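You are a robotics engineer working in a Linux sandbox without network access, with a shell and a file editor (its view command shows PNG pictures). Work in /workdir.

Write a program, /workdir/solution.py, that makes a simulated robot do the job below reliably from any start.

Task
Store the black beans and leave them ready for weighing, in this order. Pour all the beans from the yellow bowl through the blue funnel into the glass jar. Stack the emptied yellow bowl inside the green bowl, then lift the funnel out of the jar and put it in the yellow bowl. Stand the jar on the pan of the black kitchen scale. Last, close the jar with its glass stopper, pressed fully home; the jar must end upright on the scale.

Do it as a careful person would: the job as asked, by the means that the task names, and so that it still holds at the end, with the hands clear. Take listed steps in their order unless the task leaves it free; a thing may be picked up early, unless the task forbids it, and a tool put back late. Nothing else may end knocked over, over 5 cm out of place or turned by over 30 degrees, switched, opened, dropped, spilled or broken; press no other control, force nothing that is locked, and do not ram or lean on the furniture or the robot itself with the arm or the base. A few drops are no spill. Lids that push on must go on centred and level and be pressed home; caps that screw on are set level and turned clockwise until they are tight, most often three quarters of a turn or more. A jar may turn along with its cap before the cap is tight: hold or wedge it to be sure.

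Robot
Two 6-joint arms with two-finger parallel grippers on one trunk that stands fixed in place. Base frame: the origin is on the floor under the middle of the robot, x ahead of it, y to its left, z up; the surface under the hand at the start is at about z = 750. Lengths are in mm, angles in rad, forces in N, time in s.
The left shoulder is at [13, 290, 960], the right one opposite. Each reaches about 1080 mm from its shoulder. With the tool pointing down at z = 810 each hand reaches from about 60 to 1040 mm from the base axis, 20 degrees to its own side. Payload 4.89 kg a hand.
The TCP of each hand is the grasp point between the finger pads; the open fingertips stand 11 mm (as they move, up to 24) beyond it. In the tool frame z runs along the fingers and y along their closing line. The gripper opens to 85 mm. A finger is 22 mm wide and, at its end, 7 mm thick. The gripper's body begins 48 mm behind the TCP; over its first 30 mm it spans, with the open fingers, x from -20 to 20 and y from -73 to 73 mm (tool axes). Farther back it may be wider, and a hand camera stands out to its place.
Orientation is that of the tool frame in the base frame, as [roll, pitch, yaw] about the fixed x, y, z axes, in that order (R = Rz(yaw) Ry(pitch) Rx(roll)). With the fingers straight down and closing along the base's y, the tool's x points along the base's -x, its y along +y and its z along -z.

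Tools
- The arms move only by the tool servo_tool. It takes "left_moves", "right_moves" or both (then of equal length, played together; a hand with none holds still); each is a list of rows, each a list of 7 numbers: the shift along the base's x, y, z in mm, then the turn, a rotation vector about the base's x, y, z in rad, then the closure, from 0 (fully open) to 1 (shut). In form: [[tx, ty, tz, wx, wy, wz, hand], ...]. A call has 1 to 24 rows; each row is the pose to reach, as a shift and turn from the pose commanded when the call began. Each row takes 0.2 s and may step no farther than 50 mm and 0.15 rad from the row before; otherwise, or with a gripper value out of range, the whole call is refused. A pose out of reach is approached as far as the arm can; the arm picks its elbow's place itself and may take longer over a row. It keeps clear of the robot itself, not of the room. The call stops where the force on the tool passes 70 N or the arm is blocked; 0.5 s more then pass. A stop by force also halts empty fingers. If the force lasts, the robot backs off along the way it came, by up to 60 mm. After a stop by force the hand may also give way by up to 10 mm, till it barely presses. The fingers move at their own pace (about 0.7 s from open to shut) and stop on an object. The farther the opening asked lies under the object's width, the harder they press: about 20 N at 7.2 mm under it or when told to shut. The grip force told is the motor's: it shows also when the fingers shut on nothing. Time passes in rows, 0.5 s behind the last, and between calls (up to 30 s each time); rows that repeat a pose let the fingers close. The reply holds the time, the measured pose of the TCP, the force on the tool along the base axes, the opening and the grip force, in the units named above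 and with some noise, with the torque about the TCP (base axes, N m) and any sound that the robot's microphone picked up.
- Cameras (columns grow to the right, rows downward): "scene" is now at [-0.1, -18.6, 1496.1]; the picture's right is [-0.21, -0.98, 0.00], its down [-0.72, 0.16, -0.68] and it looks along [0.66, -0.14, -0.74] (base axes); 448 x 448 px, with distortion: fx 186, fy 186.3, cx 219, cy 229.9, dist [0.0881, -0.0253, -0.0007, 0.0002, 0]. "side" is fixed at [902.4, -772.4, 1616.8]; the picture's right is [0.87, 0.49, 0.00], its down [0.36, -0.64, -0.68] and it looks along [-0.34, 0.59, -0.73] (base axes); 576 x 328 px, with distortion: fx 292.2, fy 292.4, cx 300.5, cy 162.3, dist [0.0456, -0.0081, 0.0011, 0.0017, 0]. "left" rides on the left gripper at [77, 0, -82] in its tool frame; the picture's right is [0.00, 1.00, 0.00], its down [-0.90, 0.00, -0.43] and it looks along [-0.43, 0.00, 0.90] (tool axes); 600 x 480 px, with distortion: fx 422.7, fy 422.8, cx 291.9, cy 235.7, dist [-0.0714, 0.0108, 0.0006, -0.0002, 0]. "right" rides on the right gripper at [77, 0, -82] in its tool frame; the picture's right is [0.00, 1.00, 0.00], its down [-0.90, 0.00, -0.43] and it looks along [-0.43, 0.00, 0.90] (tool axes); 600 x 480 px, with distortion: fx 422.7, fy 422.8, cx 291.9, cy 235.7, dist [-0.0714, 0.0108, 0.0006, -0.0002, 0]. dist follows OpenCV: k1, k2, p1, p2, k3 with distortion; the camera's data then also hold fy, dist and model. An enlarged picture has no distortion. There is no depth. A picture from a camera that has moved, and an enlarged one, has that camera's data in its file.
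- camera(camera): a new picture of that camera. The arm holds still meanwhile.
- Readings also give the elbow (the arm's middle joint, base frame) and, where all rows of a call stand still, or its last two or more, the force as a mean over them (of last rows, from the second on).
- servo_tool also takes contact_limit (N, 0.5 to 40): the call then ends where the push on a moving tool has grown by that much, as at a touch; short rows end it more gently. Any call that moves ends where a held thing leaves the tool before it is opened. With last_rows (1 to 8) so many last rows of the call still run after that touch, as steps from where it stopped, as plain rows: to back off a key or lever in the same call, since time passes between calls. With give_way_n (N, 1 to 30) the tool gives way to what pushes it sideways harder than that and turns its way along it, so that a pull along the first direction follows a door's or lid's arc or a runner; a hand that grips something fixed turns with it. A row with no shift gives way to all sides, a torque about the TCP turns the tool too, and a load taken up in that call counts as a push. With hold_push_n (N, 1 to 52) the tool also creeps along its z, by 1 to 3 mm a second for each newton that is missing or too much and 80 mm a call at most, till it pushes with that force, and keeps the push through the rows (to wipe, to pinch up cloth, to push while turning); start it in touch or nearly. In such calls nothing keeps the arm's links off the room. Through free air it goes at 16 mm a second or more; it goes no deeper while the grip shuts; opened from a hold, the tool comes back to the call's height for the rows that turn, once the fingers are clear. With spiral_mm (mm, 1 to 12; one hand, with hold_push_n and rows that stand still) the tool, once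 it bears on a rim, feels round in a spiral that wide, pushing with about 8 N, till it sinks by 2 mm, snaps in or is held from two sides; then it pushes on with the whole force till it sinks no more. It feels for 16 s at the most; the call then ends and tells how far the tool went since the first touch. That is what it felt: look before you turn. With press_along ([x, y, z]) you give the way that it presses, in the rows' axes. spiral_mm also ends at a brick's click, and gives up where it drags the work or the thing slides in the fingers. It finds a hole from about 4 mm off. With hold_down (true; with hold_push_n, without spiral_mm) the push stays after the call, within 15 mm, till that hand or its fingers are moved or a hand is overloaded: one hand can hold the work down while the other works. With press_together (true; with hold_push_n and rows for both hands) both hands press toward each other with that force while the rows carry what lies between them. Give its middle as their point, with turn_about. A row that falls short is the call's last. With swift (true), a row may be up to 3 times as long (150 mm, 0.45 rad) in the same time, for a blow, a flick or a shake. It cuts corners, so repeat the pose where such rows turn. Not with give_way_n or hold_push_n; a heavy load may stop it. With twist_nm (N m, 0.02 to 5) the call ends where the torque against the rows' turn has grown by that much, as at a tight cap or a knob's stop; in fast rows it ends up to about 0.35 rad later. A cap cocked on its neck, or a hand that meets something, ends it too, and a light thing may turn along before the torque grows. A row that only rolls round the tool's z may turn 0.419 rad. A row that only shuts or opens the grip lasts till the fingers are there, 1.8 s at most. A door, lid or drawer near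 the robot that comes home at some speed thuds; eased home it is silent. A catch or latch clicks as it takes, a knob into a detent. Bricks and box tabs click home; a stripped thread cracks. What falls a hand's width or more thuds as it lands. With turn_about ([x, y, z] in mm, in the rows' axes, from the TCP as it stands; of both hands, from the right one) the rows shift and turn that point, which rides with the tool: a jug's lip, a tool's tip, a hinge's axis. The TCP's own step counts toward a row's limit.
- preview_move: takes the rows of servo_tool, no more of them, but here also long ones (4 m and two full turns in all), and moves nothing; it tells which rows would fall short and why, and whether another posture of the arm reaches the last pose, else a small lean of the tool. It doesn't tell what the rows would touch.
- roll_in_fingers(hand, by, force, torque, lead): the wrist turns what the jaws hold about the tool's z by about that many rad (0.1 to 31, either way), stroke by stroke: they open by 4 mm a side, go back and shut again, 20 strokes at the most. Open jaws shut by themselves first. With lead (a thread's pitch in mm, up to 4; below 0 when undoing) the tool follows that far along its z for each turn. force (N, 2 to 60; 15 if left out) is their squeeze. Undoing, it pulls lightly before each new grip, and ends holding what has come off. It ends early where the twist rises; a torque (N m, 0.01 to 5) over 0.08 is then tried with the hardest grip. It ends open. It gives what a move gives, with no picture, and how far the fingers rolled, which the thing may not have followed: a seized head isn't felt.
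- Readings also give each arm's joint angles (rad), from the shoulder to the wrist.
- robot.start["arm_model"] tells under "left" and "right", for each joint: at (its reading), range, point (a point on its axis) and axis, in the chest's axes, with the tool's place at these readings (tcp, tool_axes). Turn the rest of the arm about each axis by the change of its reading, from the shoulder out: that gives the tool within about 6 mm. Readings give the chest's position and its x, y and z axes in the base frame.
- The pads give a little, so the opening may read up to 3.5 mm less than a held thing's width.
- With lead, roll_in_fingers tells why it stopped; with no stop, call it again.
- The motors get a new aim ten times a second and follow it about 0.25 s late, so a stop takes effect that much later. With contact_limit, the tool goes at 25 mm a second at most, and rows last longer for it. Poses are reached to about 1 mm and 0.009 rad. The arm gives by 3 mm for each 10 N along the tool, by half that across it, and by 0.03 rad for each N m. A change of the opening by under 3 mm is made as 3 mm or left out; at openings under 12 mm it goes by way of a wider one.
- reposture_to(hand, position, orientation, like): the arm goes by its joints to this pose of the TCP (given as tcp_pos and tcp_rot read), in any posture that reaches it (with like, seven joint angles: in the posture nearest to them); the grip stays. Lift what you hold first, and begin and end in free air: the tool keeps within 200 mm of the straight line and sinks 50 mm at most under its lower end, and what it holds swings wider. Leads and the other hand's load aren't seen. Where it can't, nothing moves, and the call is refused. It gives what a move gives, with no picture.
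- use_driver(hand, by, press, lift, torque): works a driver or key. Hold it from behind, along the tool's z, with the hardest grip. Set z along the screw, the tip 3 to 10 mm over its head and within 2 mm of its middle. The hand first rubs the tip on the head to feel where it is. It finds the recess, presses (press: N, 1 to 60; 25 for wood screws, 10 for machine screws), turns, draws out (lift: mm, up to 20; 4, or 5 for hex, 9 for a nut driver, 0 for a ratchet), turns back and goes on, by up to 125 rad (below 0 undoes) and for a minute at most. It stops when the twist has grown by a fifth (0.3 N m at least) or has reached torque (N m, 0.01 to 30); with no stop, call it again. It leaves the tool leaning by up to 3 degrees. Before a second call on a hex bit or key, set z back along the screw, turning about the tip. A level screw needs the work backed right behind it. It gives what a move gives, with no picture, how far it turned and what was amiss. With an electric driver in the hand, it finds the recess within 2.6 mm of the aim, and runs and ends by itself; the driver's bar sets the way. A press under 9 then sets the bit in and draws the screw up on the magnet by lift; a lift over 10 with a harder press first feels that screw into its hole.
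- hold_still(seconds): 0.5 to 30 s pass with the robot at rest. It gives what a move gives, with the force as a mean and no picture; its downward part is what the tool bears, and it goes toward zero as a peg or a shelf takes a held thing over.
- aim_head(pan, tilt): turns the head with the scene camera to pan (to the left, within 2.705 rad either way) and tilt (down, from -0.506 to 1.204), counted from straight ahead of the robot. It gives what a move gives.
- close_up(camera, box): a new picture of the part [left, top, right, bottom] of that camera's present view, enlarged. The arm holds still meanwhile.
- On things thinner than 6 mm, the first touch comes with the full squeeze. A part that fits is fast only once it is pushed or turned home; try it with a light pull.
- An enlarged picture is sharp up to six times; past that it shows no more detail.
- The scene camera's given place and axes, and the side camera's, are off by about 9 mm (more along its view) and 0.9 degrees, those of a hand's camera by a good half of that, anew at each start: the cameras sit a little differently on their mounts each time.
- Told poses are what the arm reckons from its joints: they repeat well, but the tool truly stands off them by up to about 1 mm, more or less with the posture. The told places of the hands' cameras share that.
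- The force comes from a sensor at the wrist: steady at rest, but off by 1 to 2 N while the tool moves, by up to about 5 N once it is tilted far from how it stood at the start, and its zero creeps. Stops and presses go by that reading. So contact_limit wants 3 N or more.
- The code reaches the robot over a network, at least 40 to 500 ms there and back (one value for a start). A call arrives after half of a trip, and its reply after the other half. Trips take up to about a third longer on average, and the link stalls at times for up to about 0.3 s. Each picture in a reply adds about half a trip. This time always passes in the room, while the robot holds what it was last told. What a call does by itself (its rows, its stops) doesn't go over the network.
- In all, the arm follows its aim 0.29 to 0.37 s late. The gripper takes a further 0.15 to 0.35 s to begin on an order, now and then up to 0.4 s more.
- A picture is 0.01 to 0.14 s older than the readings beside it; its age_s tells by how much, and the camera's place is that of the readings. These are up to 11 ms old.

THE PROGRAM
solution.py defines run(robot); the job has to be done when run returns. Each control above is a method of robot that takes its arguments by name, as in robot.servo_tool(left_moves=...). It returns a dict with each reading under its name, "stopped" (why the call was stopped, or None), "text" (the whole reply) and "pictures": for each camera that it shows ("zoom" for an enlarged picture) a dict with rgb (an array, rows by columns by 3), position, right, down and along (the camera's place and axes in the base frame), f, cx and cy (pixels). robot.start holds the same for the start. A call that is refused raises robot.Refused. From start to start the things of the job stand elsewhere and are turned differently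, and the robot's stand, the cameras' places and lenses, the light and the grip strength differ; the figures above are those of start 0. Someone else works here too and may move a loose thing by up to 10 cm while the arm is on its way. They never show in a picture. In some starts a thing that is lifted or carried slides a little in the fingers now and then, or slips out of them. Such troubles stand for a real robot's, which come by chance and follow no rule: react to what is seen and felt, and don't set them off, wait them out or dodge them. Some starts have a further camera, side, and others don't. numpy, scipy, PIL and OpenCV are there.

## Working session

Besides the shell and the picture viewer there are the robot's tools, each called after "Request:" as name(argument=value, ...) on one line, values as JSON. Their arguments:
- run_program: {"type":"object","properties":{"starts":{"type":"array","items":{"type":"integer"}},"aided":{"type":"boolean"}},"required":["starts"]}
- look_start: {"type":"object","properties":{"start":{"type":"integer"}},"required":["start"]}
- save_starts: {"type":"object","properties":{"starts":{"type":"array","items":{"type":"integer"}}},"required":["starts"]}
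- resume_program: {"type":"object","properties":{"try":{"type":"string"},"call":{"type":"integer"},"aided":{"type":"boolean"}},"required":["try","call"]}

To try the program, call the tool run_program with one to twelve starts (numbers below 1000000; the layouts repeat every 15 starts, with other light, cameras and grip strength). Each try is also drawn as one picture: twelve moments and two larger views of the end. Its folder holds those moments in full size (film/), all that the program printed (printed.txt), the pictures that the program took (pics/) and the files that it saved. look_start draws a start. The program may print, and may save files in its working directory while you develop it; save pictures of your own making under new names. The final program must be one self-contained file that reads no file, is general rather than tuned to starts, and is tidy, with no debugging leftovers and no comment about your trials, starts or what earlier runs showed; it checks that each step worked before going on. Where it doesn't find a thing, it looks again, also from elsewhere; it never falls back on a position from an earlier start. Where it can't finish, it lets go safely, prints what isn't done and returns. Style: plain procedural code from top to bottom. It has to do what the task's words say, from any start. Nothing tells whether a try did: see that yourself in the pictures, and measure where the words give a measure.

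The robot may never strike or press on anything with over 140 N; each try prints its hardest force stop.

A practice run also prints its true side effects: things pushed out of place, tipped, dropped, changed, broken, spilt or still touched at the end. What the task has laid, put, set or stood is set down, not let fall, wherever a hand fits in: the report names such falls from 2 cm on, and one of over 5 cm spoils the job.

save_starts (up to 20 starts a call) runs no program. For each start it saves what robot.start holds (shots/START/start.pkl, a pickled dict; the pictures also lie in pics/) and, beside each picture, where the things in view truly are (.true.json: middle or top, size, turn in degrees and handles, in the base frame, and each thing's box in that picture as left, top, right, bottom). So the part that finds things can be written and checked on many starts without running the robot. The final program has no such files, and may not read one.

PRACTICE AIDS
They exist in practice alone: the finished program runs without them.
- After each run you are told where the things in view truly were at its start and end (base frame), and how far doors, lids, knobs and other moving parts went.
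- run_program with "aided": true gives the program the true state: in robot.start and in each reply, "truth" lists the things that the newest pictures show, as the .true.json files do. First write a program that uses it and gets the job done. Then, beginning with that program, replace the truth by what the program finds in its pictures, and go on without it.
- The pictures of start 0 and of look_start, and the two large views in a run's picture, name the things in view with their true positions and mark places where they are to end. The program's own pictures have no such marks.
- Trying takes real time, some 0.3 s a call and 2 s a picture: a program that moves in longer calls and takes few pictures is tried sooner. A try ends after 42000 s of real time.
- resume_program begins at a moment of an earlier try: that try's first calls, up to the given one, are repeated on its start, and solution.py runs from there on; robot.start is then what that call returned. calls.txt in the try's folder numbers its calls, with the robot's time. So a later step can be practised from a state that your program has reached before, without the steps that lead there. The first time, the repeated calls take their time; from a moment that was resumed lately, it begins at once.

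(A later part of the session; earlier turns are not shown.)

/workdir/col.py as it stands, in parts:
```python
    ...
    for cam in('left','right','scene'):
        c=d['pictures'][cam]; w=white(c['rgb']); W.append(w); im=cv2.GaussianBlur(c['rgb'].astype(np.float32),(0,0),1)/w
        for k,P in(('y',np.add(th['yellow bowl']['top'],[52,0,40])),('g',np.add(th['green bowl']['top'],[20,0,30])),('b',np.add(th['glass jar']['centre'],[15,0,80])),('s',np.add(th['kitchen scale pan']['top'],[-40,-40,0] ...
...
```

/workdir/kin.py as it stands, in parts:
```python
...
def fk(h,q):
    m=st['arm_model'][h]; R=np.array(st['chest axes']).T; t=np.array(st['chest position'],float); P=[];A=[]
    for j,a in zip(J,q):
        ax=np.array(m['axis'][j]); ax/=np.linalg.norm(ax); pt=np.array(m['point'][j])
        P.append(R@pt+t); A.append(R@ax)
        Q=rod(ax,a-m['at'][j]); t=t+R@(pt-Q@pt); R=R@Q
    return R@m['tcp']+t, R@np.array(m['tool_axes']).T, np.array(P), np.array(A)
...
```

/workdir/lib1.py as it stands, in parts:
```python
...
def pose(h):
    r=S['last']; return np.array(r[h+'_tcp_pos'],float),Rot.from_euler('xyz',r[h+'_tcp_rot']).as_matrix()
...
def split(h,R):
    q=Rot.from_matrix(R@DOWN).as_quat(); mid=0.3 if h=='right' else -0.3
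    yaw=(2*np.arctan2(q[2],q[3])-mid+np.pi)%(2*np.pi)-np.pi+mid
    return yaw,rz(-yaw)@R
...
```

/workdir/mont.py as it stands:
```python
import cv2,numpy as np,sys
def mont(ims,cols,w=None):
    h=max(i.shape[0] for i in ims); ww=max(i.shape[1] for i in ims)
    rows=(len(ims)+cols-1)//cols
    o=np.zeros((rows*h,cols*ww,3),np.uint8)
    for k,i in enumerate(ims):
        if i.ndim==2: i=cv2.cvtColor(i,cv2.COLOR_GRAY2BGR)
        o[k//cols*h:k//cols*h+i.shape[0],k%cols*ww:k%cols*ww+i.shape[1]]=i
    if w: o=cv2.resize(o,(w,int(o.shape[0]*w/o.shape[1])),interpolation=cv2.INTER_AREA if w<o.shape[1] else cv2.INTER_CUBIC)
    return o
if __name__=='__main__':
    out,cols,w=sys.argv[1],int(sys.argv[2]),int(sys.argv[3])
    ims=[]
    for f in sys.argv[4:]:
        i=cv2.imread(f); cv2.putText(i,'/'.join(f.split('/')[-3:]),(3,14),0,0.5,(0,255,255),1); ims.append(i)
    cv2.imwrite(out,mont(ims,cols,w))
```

View /workdir/v/a.png

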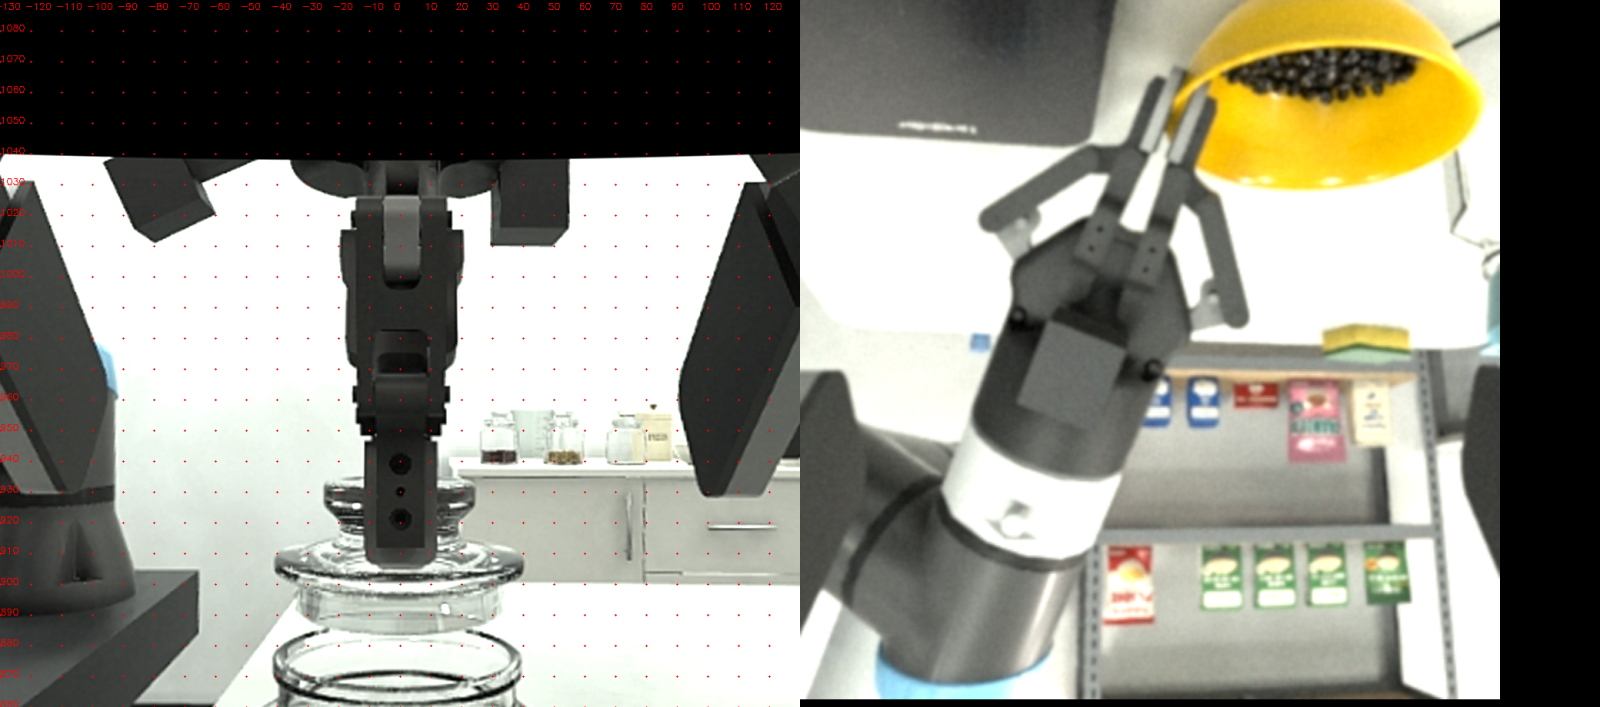

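```bash
cd /workdir; mkdir -p src; cat > src/a_head.py <<'E'
"""Pour the beans into the jar, stack bowls and funnel, stand the jar on the scale and stopper it.

Lengths are in mm, angles in rad, forces in N; places are in the robot's base frame.
"""
import cv2
import numpy as np
from scipy.optimize import least_squares
from scipy.spatial.transform import Rotation

UP = np.array([0.0, 0.0, 1.0])
FINGERS_DOWN = np.diag([-1.0, 1.0, -1.0])
DEG = np.pi / 180
OPEN = 85.0
CAMERA_PLACE = np.array([77.0, 0.0, -82.0])     # in the tool frame
CAMERA_AXIS = np.array([-0.43, 0.0, 0.903])
CAMERA_DIP = 64.55 * DEG                        # of its axis, with the fingers straight down
JOINTS = [0, 1, 3, 4, 5, 6]                     # the entries of the arm model that turn

TABLE = 750.0
TRAVEL = TABLE + 250                            # empty fingers pass over everything at this height
BOWL_RADIUS, BOWL_HEIGHT, NESTED_RISE = 68.0, 58.0, 10.0
FUNNEL_RADIUS, FUNNEL_HEIGHT, FUNNEL_TOP = 43.5, 72.0, TABLE + 142
JAR_RADIUS, JAR_HEIGHT, LIP_RADIUS = 56.0, 112.0, 40.5
STOPPER_RADIUS, STOPPER_HEIGHT, KNOB_RADIUS, PLUG_DEPTH = 41.5, 44.0, 25.3, 14.0
SCALE_SIZE, SCALE_TOP, PAN_OFFSET = (220.0, 170.0), TABLE + 18, 18.0

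# Convex outlines of the coloured things: (radius, height) from the middle of the rim.
BOWL_OUTLINE = np.array([(66.5, 0), (67.6, -0.7), (68, -2), (67.6, -3.3), (60, -21), (54.5, -33),
                         (46.5, -45), (37.5, -53), (25, -58)], float)
FUNNEL_OUTLINE = np.array([(43.5, 0), (40, -28), (12, -72)], float)
OUTLINE = {"yellow": BOWL_OUTLINE, "green": BOWL_OUTLINE, "blue": FUNNEL_OUTLINE}

state = {}      # the robot, its last reply, the grip orders, the corrections of the camera mounts
places = {}     # where each thing was last seen


class GiveUp(Exception):
    """A step cannot be finished."""


# ---------------------------------------------------------------- geometry

def turn(vector):
    return cv2.Rodrigues(np.array(vector, float))[0]


def turn_vector(matrix):
    return Rotation.from_matrix(matrix).as_rotvec()


def about_x(angle):
    return turn([angle, 0, 0])


def about_y(angle):
    return turn([0, angle, 0])


def about_z(angle):
    return turn([0, 0, angle])


def unit(vector):
    return vector / np.maximum(np.linalg.norm(vector, axis=-1, keepdims=True), 1e-9)


def angle_between(a, b):
    return float(np.arccos(np.clip(unit(a) @ unit(b), -1, 1)))


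def turn_onto(a, b):
    """The smallest turn that takes direction a to direction b."""
    return turn(unit(np.cross(a, b)) * angle_between(a, b))


def wrap(angle):
    return (angle + np.pi) % (2 * np.pi) - np.pi


def at_height(point, z):
    return np.array([point[0], point[1], z], float)


def apart(a, b):
    """Distance along the table."""
    return float(np.hypot(a[0] - b[0], a[1] - b[1]))


def heading(angle):
    return np.array([np.cos(angle), np.sin(angle), 0.0])


E
cat > src/b_motion.py <<'E'
# ---------------------------------------------------------------- arms

def reading(hand, name):
    return np.array(state["reply"][f"{hand}_{name}"], float)


def tool_pose(hand):
    return reading(hand, "tcp_pos"), Rotation.from_euler("xyz", reading(hand, "tcp_rot")).as_matrix()


def bearing(hand, point):
    """The direction from the arm's first joint to a point."""
    base = state["robot"].start["arm_model"][hand]["point"][0]
    return float(np.arctan2(point[1] - base[1], point[0] - base[0]))


def arm_pose(hand, angles):
    """Tool pose, joint places and joint axes for the given joint angles."""
    start = state["robot"].start
    model = start["arm_model"][hand]
    origin, axes = np.array(start["chest position"], float), np.array(start["chest axes"], float).T
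    points, directions = [], []
    for joint, angle in zip(JOINTS, angles):
        point, axis = np.array(model["point"][joint]), unit(np.array(model["axis"][joint]))
        points.append(origin + axes @ point)
        directions.append(axes @ axis)
        step = turn(axis * (angle - model["at"][joint]))
        origin, axes = origin + axes @ (point - step @ point), axes @ step
    return origin + axes @ model["tcp"], axes @ np.array(model["tool_axes"]).T, np.array(points), np.array(directions)


def path(hand, start, end, step, turn_step, pivot=np.zeros(3)):
    """Poses from start to end. The pivot (tool frame) goes straight, and the wrist is not wound up."""
    yaws, tilts = [], []
    for position, axes in (start, end):
        quaternion = Rotation.from_matrix(axes @ FINGERS_DOWN).as_quat()
        middle = bearing(hand, position) + (0.2 if hand == "left" else -0.2)
        yaws.append(middle + wrap(2 * np.arctan2(quaternion[2], quaternion[3]) - middle))
        tilts.append(about_z(-yaws[-1]) @ axes)
    yaw, tilt = yaws[1] - yaws[0], turn_vector(tilts[1] @ tilts[0].T)
    if abs(wrap(yaw)) < 0.3:
        yaw = wrap(yaw)
    first, last = start[0] + start[1] @ pivot, end[0] + end[1] @ pivot
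    swing = abs(yaw) + np.linalg.norm(tilt)
    length = np.linalg.norm(last - first) + swing * np.linalg.norm(pivot)
    count = max(1, int(np.ceil(max(length / step, swing / turn_step))))
    poses = []
    for part in np.arange(1, count + 1) / count:
        axes = about_z(yaws[0] + yaw * part) @ turn(tilt * part) @ tilts[0]
        poses.append((first + (last - first) * part - axes @ pivot, axes))
    return poses


def can_reach(hand, *poses):
    """Whether the arm gets through these poses in turn, away from its limits and with its wrist high."""
    limits = np.array(state["robot"].start["arm_model"][hand]["range"])[JOINTS]
    angles, start = reading(hand, "joint angles")[JOINTS], tool_pose(hand)
    for end in poses:
        for position, axes in path(hand, start, end, 120, 0.5):
            for _ in range(25):
                now, now_axes, points, directions = arm_pose(hand, angles)
                error = np.r_[(position - now) / 300, turn_vector(axes @ now_axes.T)]
                if np.linalg.norm(error) < 0.004:
                    break
                jacobian = np.vstack([np.cross(directions, now - points).T / 300, directions.T])
                change = np.linalg.solve(jacobian.T @ jacobian + 1e-4 * np.eye(6), jacobian.T @ error)
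                angles = np.clip(angles + change * min(1, 0.4 / np.abs(change).max()), *limits.T)
            else:
                return False
        near_limit = np.minimum(angles - limits[:, 0], limits[:, 1] - angles) < [0.1, 0.1, 0.3, 0.1, 0.1, 0.12]
        if near_limit.any() or np.sin(angles[4]) < 0.3 or points[3:, 2].min() < TABLE + 160:
            return False
        start = end
    return True


def servo(hand, rows, **options):
    moves = [[float(value) for value in row] + [state["closure"][hand]] for row in rows]
    state["reply"] = state["robot"].servo_tool(**{hand + "_moves": moves}, **options)
    return state["reply"]


def move(hand, position, axes=None, step=40.0, turn_step=0.13, pivot=np.zeros(3), **options):
    """Move the tool to a pose. False if it was stopped or fell short."""
    end = np.array(position, float), tool_pose(hand)[1] if axes is None else axes
    for _ in range(8):
        position, axes = tool_pose(hand)
        poses = path(hand, (position, axes), end, step, turn_step, pivot)
        rows = [[*(p - position), *turn_vector(a @ axes.T)] for p, a in poses[:24]]
        if servo(hand, rows, **options)["stopped"]:
            return False
        if len(poses) <= 24:
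            break
    position, axes = tool_pose(hand)
    return np.linalg.norm(position - end[0]) < 5 and np.linalg.norm(turn_vector(axes @ end[1].T)) < 0.05


def shift(hand, offset, **options):
    return move(hand, tool_pose(hand)[0] + offset, **options)


def travel(hand, position, axes):
    """Take an empty hand to a pose by a way that passes over the things on the table."""
    now = tool_pose(hand)[0]
    if now[2] < TRAVEL - 30:
        move(hand, at_height(now, TRAVEL))
    if position[2] < TRAVEL - 30:
        move(hand, at_height(position, TRAVEL), axes)
    return move(hand, position, axes)


def set_opening(hand, width):
    """Order an opening (0 grips) and return the opening that the fingers reach."""
    closure = float(np.clip(1 - width / OPEN, 0, 1))
    if closure != state["closure"][hand]:
        state["closure"][hand] = closure
        servo(hand, np.zeros((3, 6)))
    return float(reading(hand, "grip_width"))


def holds(hand, least, most):
    return least < reading(hand, "grip_width") < most


def park(hand):
    position = np.array([400.0, 430.0 if hand == "left" else -430.0, TABLE + 400])
    if np.linalg.norm(tool_pose(hand)[0] - position) > 10:
        travel(hand, position, FINGERS_DOWN)


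def viewpoint(target, distance, azimuth, dip):
    """The tool pose from which the hand's camera looks at a target along that azimuth and dip."""
    axes = about_z(azimuth) @ about_y(dip - CAMERA_DIP) @ FINGERS_DOWN
    return target - axes @ (CAMERA_AXIS * distance + CAMERA_PLACE), axes


def pose_for(hold, centre, axis, axes):
    """The tool pose nearest to the given axes that puts a held thing's centre and axis as wanted."""
    axes = turn_onto(axes @ hold[1], axis) @ axes
    return centre - axes @ hold[0], axes


E
cat > src/c_vision.py <<'E'
# ---------------------------------------------------------------- pictures

def as_view(picture, mount=np.zeros(6)):
    """A picture scaled so that the table is white, with its camera's place corrected by the mount."""
    pixels = picture["rgb"][::4, ::4].reshape(-1, 3).astype(float) + 1
    grey = pixels[pixels.max(1) < 1.55 * pixels.min(1)]
    white = np.median(grey[grey.mean(1) > 0.7 * np.percentile(grey.mean(1), 85)], axis=0)
    axes = np.array([picture["right"], picture["down"], picture["along"]], float).T
    lens = [[picture["f"], 0, picture["cx"]], [0, picture.get("fy", picture["f"]), picture["cy"]], [0, 0, 1]]
    return {"image": (picture["rgb"] / white).astype(np.float32), "lens": np.array(lens, float),
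            "dist": np.array(picture.get("dist", np.zeros(5)), float),
            "position": picture["position"] + axes @ mount[:3], "axes": axes @ turn(mount[3:])}


def look(hand):
    return as_view(state["robot"].camera(camera=hand)["pictures"][hand], state["mount"][hand])


def project(view, points):
    """Pixels of points; those far outside the field of view get a pixel outside the picture."""
    local = (np.asarray(points, float) - view["position"]) @ view["axes"]
    depth = np.maximum(local[..., 2], 1e-3)
    x, y = local[..., 0] / depth, local[..., 1] / depth
    k1, k2, p1, p2, _ = view["dist"]
    r2 = np.minimum(x * x + y * y, 3.0)
    gain = 1 + k1 * r2 + k2 * r2 * r2
    x, y = x * gain + 2 * p1 * x * y + p2 * (r2 + 2 * x * x), y * gain + p1 * (r2 + 2 * y * y) + 2 * p2 * x * y
    lens = view["lens"]
    return np.clip(np.stack([lens[0, 0] * x + lens[0, 2], lens[1, 1] * y + lens[1, 2]], -1), -1e4, 1e4)


def rays(view, pixels):
    flat = cv2.undistortPoints(np.array(pixels, float).reshape(-1, 1, 2), view["lens"], view["dist"])[:, 0]
    return unit(np.c_[flat, np.ones(len(flat))] @ view["axes"].T)


def on_plane(view, pixels, z):
    directions = rays(view, pixels)
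    return view["position"] + directions * ((z - view["position"][2]) / np.minimum(directions[:, 2:], -0.02))


def sample(image, pixels):
    pixels = pixels.astype(np.float32)
    return cv2.remap(image, pixels[..., 0], pixels[..., 1], cv2.INTER_LINEAR, borderMode=cv2.BORDER_REPLICATE)


def in_picture(view, pixels, border=0):
    size = view["image"].shape[1::-1]
    return ((pixels >= border) & (pixels <= np.array(size) - 1 - border)).all(-1)


def plan_view(view, centre, half, pitch):
    """The picture as seen from above on the level plane through centre (rows along x, columns along y)."""
    steps = np.arange(-half, half + pitch / 2, pitch)
    grid = centre + np.stack(np.meshgrid(steps, steps, [0.0], indexing="ij"), -1)[:, :, 0]
    pixels = project(view, grid)
    return sample(view["image"], pixels), grid, in_picture(view, pixels, 2)


# ---------------------------------------------------------------- coloured things

def colour_strength(image, colour):
    red, green, blue = np.moveaxis(image, -1, 0)
    if colour == "yellow":
        return (red + green) / 2 - blue
    return green - (red + blue) / 2 if colour == "green" else (green + blue) / 2 - red


def colour_mask(image, colour):
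    red, green, blue = np.moveaxis(cv2.GaussianBlur(image, (0, 0), 1.0) + 0.02, -1, 0)
    if colour == "yellow":
        mask = (blue < 0.62 * green) & (red > 1.05 * green) & (red > 0.3)
    elif colour == "green":
        mask = (red < 0.76 * green) & (blue < 0.76 * green) & (green > 0.22)
    else:
        mask = (red < 0.85 * green) & (red < 0.8 * blue) & (blue > 0.9 * green) & (blue > red + 0.06)
    return cv2.morphologyEx(mask.astype(np.uint8), cv2.MORPH_OPEN, np.ones((3, 3), np.uint8))


def colour_patches(view, colour):
    """The outer contours of the patches of a colour, largest first."""
    contours = cv2.findContours(colour_mask(view["image"], colour), cv2.RETR_EXTERNAL, cv2.CHAIN_APPROX_NONE)[0]
    return sorted((c[:, 0] for c in contours if len(c) >= 40), key=cv2.contourArea, reverse=True)[:6]


def tangent_planes(view, colour, contours):
    """Outward normals of the planes through the camera that touch the patches' outlines."""
    strength = cv2.GaussianBlur(colour_strength(view["image"], colour), (0, 0), 0.7)
    steps = np.linspace(-3.5, 3.5, 15)
    normals = [np.zeros((0, 3))]
    for contour in contours:
        points = contour.astype(float)
        for span in (4, 6):
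            along = unit(np.roll(points, -span, 0) - np.roll(points, span, 0))
            outward = np.c_[-along[:, 1], along[:, 0]]
            across = sample(strength, points[:, None] + steps[:, None] * outward[:, None])
            inner, outer = across[:, :2].mean(1), across[:, -2:].mean(1)
            filled = np.clip((across - outer[:, None]) / np.maximum(inner - outer, 0.03)[:, None], 0, 1)
            points = points + outward * (7 * filled.mean(1) - 3.5)[:, None]
        behind = sample(view["image"], (points + 4 * outward)[:, None])[:, 0]
        straight = np.sum(np.roll(along, 4, 0) * np.roll(along, -4, 0), 1) > 0.85
        good = straight & (inner - outer > 0.05) & (behind.max(1) > 0.42) & in_picture(view, points, 6)
        good &= np.arange(len(points)) % (1 + len(points) // 300) == 0
        if good.any():
            normals.append(unit(np.cross(rays(view, points[good] + along[good]), rays(view, points[good]))))
    return np.vstack(normals)


def overhang(normals, camera, outline, centre, axis):
    """How far a round body reaches past each tangent plane."""
    rise = normals @ axis
    reach = np.sqrt(np.maximum(1 - rise ** 2, 0))[:, None] * outline[:, 0] + rise[:, None] * outline[:, 1]
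    return reach.max(1) + normals @ (centre - camera)


def fit_body(sights, outline, centre, axis=UP, free=False):
    """Fit a round body to (view, tangent planes) pairs: along the table only, or free in height and tilt.

    Returns its centre, its axis and the share of its outline that the best picture confirms.
    """
    frame = turn_onto(UP, axis)
    spread = np.array([30, 30, 30, 0.3, 0.3]) if free else np.array([100, 100])

    def body(values):
        values = np.r_[values * spread, 0, 0, 0]
        return centre + values[:3], frame @ unit(np.array([values[3], values[4], 1.0]))

    def errors(values):
        return np.concatenate([overhang(n, view["position"], outline, *body(values)) for view, n in sights] + [values])

    values = np.zeros(len(spread))
    for scale in (8.0, 2.5, 0.7):
        values = least_squares(errors, values, loss="cauchy", f_scale=scale, max_nfev=25).x
    found, share = body(values), 0.0
    for view, normals in sights:
        tolerance = 0.6 + np.linalg.norm(found[0] - view["position"]) / view["lens"][0, 0]
        local = normals[np.abs(overhang(normals, view["position"], outline, *found)) < tolerance] @ view["axes"]
        counts = np.histogram(np.arctan2(local[:, 1], local[:, 0]), 24, (-np.pi, np.pi))[0]
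        share = max(share, np.mean(counts >= 2))
    return found[0], found[1], share


def find_coloured(view, colour, z, free=False, least=0.45):
    """The best match in a picture for a bowl or the funnel with its rim at height z: (centre, axis, planes)."""
    outline, best = OUTLINE[colour], None
    for contour in colour_patches(view, colour):
        footprint = on_plane(view, cv2.convexHull(contour)[:, 0], z)[:, :2].astype(np.float32)
        moments = cv2.moments(footprint)
        if not 0.25 < moments["m00"] / (np.pi * outline[0, 0] ** 2) < 3:
            continue
        guess = np.array([moments["m10"] / moments["m00"], moments["m01"] / moments["m00"], z])
        normals = tangent_planes(view, colour, [contour])
        if len(normals) < 20 or not on_table(guess):
            continue
        centre, axis, share = fit_body([(view, normals)], outline, guess, free=free)
        if share >= least:
            best, least = (centre, axis, normals), share
    return best


def on_table(point):
    return 220 < point[0] < 1080 and abs(point[1]) < 720


def see_held(hand, colour, hold, views):
    """Measure a held thing anew: its centre and axis in the tool frame, or None if it is not seen there."""
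    position, axes = tool_pose(hand)
    centre, axis = position + axes @ hold[0], axes @ hold[1]
    sights = []
    for view in views:
        normals = tangent_planes(view, colour, colour_patches(view, colour))
        sights.append((view, normals[np.abs(overhang(normals, view["position"], OUTLINE[colour], centre, axis)) < 45]))
    centre, axis, share = fit_body(sights, OUTLINE[colour], centre, axis, free=True)
    return (axes.T @ (centre - position), axes.T @ axis) if share > 0.2 else None


def fit_mount(sights):
    """The correction of a hand camera's mount that makes (view, colour, centre, planes) sightings agree.

    Returns it with the share of edge points that agree, taken over the worst of the sightings.
    """
    colours = sorted({colour for _, colour, _, _ in sights})
    guesses = {c: np.median([centre for _, colour, centre, _ in sights if colour == c], axis=0) for c in colours}
    spread = np.array([6, 6, 6, 0.012, 0.012, 0.012])

    def errors(values):
        mount, parts = values[:6] * spread, []
        for view, colour, _, normals in sights:
            own = values[6 + 3 * colours.index(colour):][:3]
            centre = guesses[colour] + [10 * own[0], 10 * own[1], 0]
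            camera = view["position"] + view["axes"] @ mount[:3]
            turned = normals @ view["axes"] @ turn(mount[3:]).T @ view["axes"].T
            pixel = np.linalg.norm(centre - camera) / view["lens"][0, 0]
            parts.append(overhang(turned, camera, OUTLINE[colour], centre, UP) / pixel + own[2])
        return parts

    values = np.zeros(6 + 3 * len(colours))
    for scale in (8.0, 2.0, 0.7):
        values = least_squares(lambda v: np.concatenate(errors(v) + [v]), values, loss="cauchy", f_scale=scale).x
    return values[:6] * spread, min(np.mean(np.abs(part) < 1.5) for part in errors(values))


E
cat src/a_head.py src/b_motion.py src/c_vision.py > core.py; cat > t1.py <<'E'
from core import *
import core,pickle,json,glob,time
def tr(s):
    th={}
    for f in glob.glob(f'shots/{s}/pics/*.true.json'):
        for t in json.load(open(f))['things']: th[t['name']]=t
    return th
if __name__=='__main__':
  E={}
  for s in range(55):
    d=pickle.load(open(f'shots/{s}/start.pkl','rb')); th=tr(s)
    for cam in ('scene','left','right'):
        v=as_view(d['pictures'][cam])
        for col,z,T in (('yellow',808,th['yellow bowl']['top']),('green',808,th['green bowl']['top']),('blue',892,th['glass jar']['centre'])):
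            r=find_coloured(v,col,z)
            E.setdefault((cam,col),[]).append(np.nan if r is None else apart(r[0],T))
  for k,e in E.items(): e=np.array(e); print(k,'found',np.isfinite(e).sum(),'med',np.nanmedian(e).round(1) if np.isfinite(e).any() else None,'max',np.sort(e[np.isfinite(e)])[-3:].round(0))
E
time python3 t1.py
```

```text
('scene', 'yellow') found 0 med None max []
('scene', 'green') found 0 med None max []
('scene', 'blue') found 0 med None max []
('left', 'yellow') found 0 med None max []
('left', 'green') found 0 med None max []
('left', 'blue') found 0 med None max []
('right', 'yellow') found 0 med None max []
('right', 'green') found 0 med None max []
('right', 'blue') found 0 med None max []
real	0m9.372s
user	0m8.815s
sys	0m0.400s
```

```bash
cd /workdir; sed -i 's/np.cross(rays(view, points\[good\] + along\[good\]), rays(view, points\[good\]))/np.cross(rays(view, points[good]), rays(view, points[good] + along[good]))/' src/c_vision.py; cat src/a_head.py src/b_motion.py src/c_vision.py > core.py; time python3 t1.py
```

```text
('scene', 'yellow') found 0 med None max []
('scene', 'green') found 0 med None max []
('scene', 'blue') found 0 med None max []
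('left', 'yellow') found 53 med 6.6 max [12. 20. 21.]
('left', 'green') found 7 med 6.9 max [ 8. 11. 12.]
('left', 'blue') found 3 med 9.2 max [ 6.  9. 26.]
('right', 'yellow') found 50 med 5.4 max [12. 12. 13.]
('right', 'green') found 55 med 5.7 max [12. 14. 15.]
('right', 'blue') found 14 med 6.2 max [ 8.  9. 13.]
real	0m6.602s
user	0m6.579s
sys	0m0.234s
```

```bash
cd /workdir; cat > t2.py <<'E'
from core import *
import pickle
from mont import mont
def V(d,n,cam,m=np.zeros(6)): return as_view(pickle.load(open(f'runs/{d}/{n}.pkl','rb'))['pictures'][cam],m)
def draw(v,col,centre=None,axis=UP):
    im=np.clip(v['image'][...,::-1]*190,0,255).astype(np.uint8).copy()
    for c in colour_patches(v,col): cv2.polylines(im,[c],True,(255,0,255),1)
    if centre is not None:
        F=turn_onto(UP,axis); a=np.linspace(0,2*np.pi,60)
        for r,z in OUTLINE[col][[0,-1]]:
            for p in project(v,centre+np.c_[r*np.cos(a),r*np.sin(a),z+0*a]@F.T): cv2.circle(im,tuple(p.round().astype(int)),1,(0,0,255),-1)
    return im
if __name__=='__main__':
    ims=[]
    for s in range(15,31):
        v=as_view(pickle.load(open(f'shots/{s}/start.pkl','rb'))['pictures']['right']); r=find_coloured(v,'blue',892,least=0.1)
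        from t1 import tr
        u=project(v,at_height(tr(s)['glass jar']['centre'],880)).astype(int); im=np.pad(draw(v,'blue',r and r[0]),((100,100),(100,100),(0,0)))
        u=np.clip(u,0,[599,479])+100
        ims.append(cv2.resize(im[u[1]-80:u[1]+80,u[0]-80:u[0]+80],None,fx=2,fy=2))
        if r: print(s,round(fit_body([(v,r[2])],FUNNEL_OUTLINE,r[0])[2],2),end='; ')
    cv2.imwrite('v/a.png',mont(ims,6,1800))
E
python3 t2.py
```

```text
16 0.29; 17 0.33; 18 0.21; 19 0.25; 20 0.25; 21 0.46; 22 0.5; 23 0.54; 24 0.5; 25 0.21; 27 0.33; 28 0.25; 29 0.38; 30 0.58; 
```

View /workdir/v/a.png

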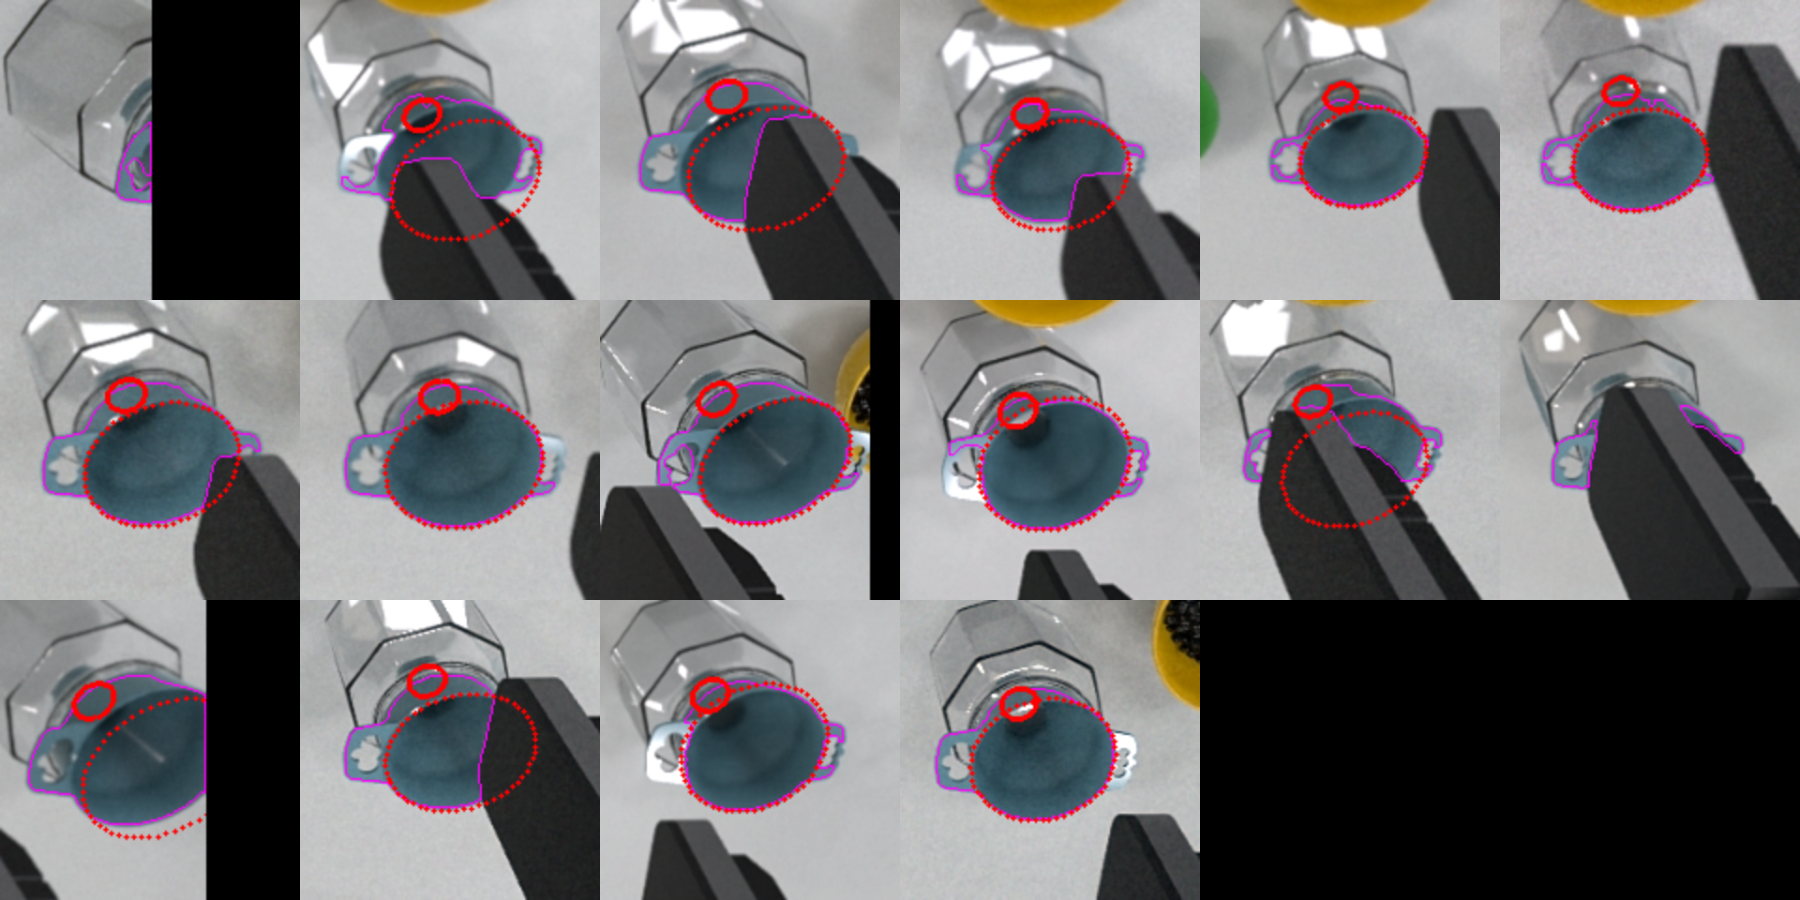

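```bash
cd /workdir; cat > t3.py <<'E'
from t2 import *
import core
T={'yellow':np.array([548,-17,808.]),'green':np.array([846,-194,808.]),'blue':np.array([673,-28,892.])}
FO=np.array([(43.5,0),(40,-28)],float)
L=[('002_start9',n) for n in 'yb_top gb_side jar_side2 jar_obl jar_top scale_top'.split()]+[('004_start9','pre'),('004_start9','r60'),('004_start9','r75')]
S=[]
for d,n in L:
    v=V(d,n,'right')
    for c in T:
        if n in('r60','r75') and c!='green': continue
        N=tangent_planes(v,c,colour_patches(v,c)); O=FO if c=='blue' else BOWL_OUTLINE
        N=N[np.abs(overhang(N,v['position'],O,T[c],UP))<9]
        if len(N)>30: S.append((n,v,c,N))
zs=np.array([0,-1,-2.2,-3.5,-20,-28,-36,-43,-49,-53,-58.])
r0=np.array([66.3,67.6,68,67.6,60.3,57,52.5,48,42,37.5,25])
def err(x,parts=False):
    m=x[:6]*[6,6,6,.012,.012,.012]; O=np.c_[r0+x[6:17]*2,zs]; F=FO+np.array([[x[17],x[19]],[x[18],0]]); out=[]
    for n,v,c,N in S:
        cam=v['position']+v['axes']@m[:3]; Nn=N@v['axes']@turn(m[3:]).T@v['axes'].T
        k=list(T).index(c); cen=T[c]+[x[20+2*k]*.3,x[21+2*k]*.3,0]
        out.append(overhang(Nn,cam,F if c=='blue' else O,cen,UP)*423/np.linalg.norm(cen-cam))
    return out if parts else np.concatenate(out+[x])
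x=np.zeros(26)
for sc in(8,2,.7): x=least_squares(err,x,loss='cauchy',f_scale=sc).x
print('mount',np.round(x[:6]*[6,6,6,.012,.012,.012],4)); print(np.c_[r0+x[6:17]*2,zs].round(1).tolist(),x[17:].round(2))
for (n,v,c,N),e in zip(S,err(x,True)): print(n,c,len(N),np.percentile(e,[10,25,50,75,90]).round(2))
E
python3 t3.py
```

```text
mount [-3.1577e+00  9.5630e-01 -8.5119e+00 -5.3000e-03  7.0000e-03 -6.8000e-03]
[[68.3, 0.0], [68.7, -1.0], [68.0, -2.2], [67.6, -3.5], [59.9, -20.0], [55.7, -28.0], [51.5, -36.0], [46.1, -43.0], [41.1, -49.0], [33.7, -53.0], [23.7, -58.0]] [-0.03 -8.67 -0.34  2.87  1.56  3.33  1.66  2.17  1.64]
yb_top yellow 290 [-0.19 -0.14 -0.06  0.02  0.11]
yb_top blue 80 [-0.31 -0.21 -0.15  0.02  0.51]
gb_side green 140 [-0.38 -0.11  0.05  0.2   0.47]
jar_side2 yellow 163 [-0.29 -0.17 -0.01  0.47  2.02]
jar_side2 green 103 [-0.31 -0.16 -0.04  0.6   4.49]
jar_side2 blue 158 [-1.25 -0.99 -0.45  0.38  1.45]
jar_obl yellow 103 [-0.18 -0.12 -0.06  0.07  0.14]
jar_obl green 125 [-0.23 -0.07  0.05  0.44  1.32]
jar_obl blue 118 [-9.17 -0.17  0.09  0.32  3.17]
jar_top yellow 185 [-0.14 -0.1   0.02  0.13  4.37]
jar_top green 106 [-0.28 -0.17 -0.04  0.09  0.13]
jar_top blue 177 [-0.42 -0.16 -0.03  0.18  1.17]
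scale_top yellow 89 [0.06 0.21 0.36 0.46 0.54]
pre yellow 205 [-1.   -0.07  0.19  0.54  4.46]
r60 green 152 [-0.3  -0.23 -0.14 -0.09  0.02]
r75 green 221 [-0.2  -0.14 -0.05  0.16  0.26]
```

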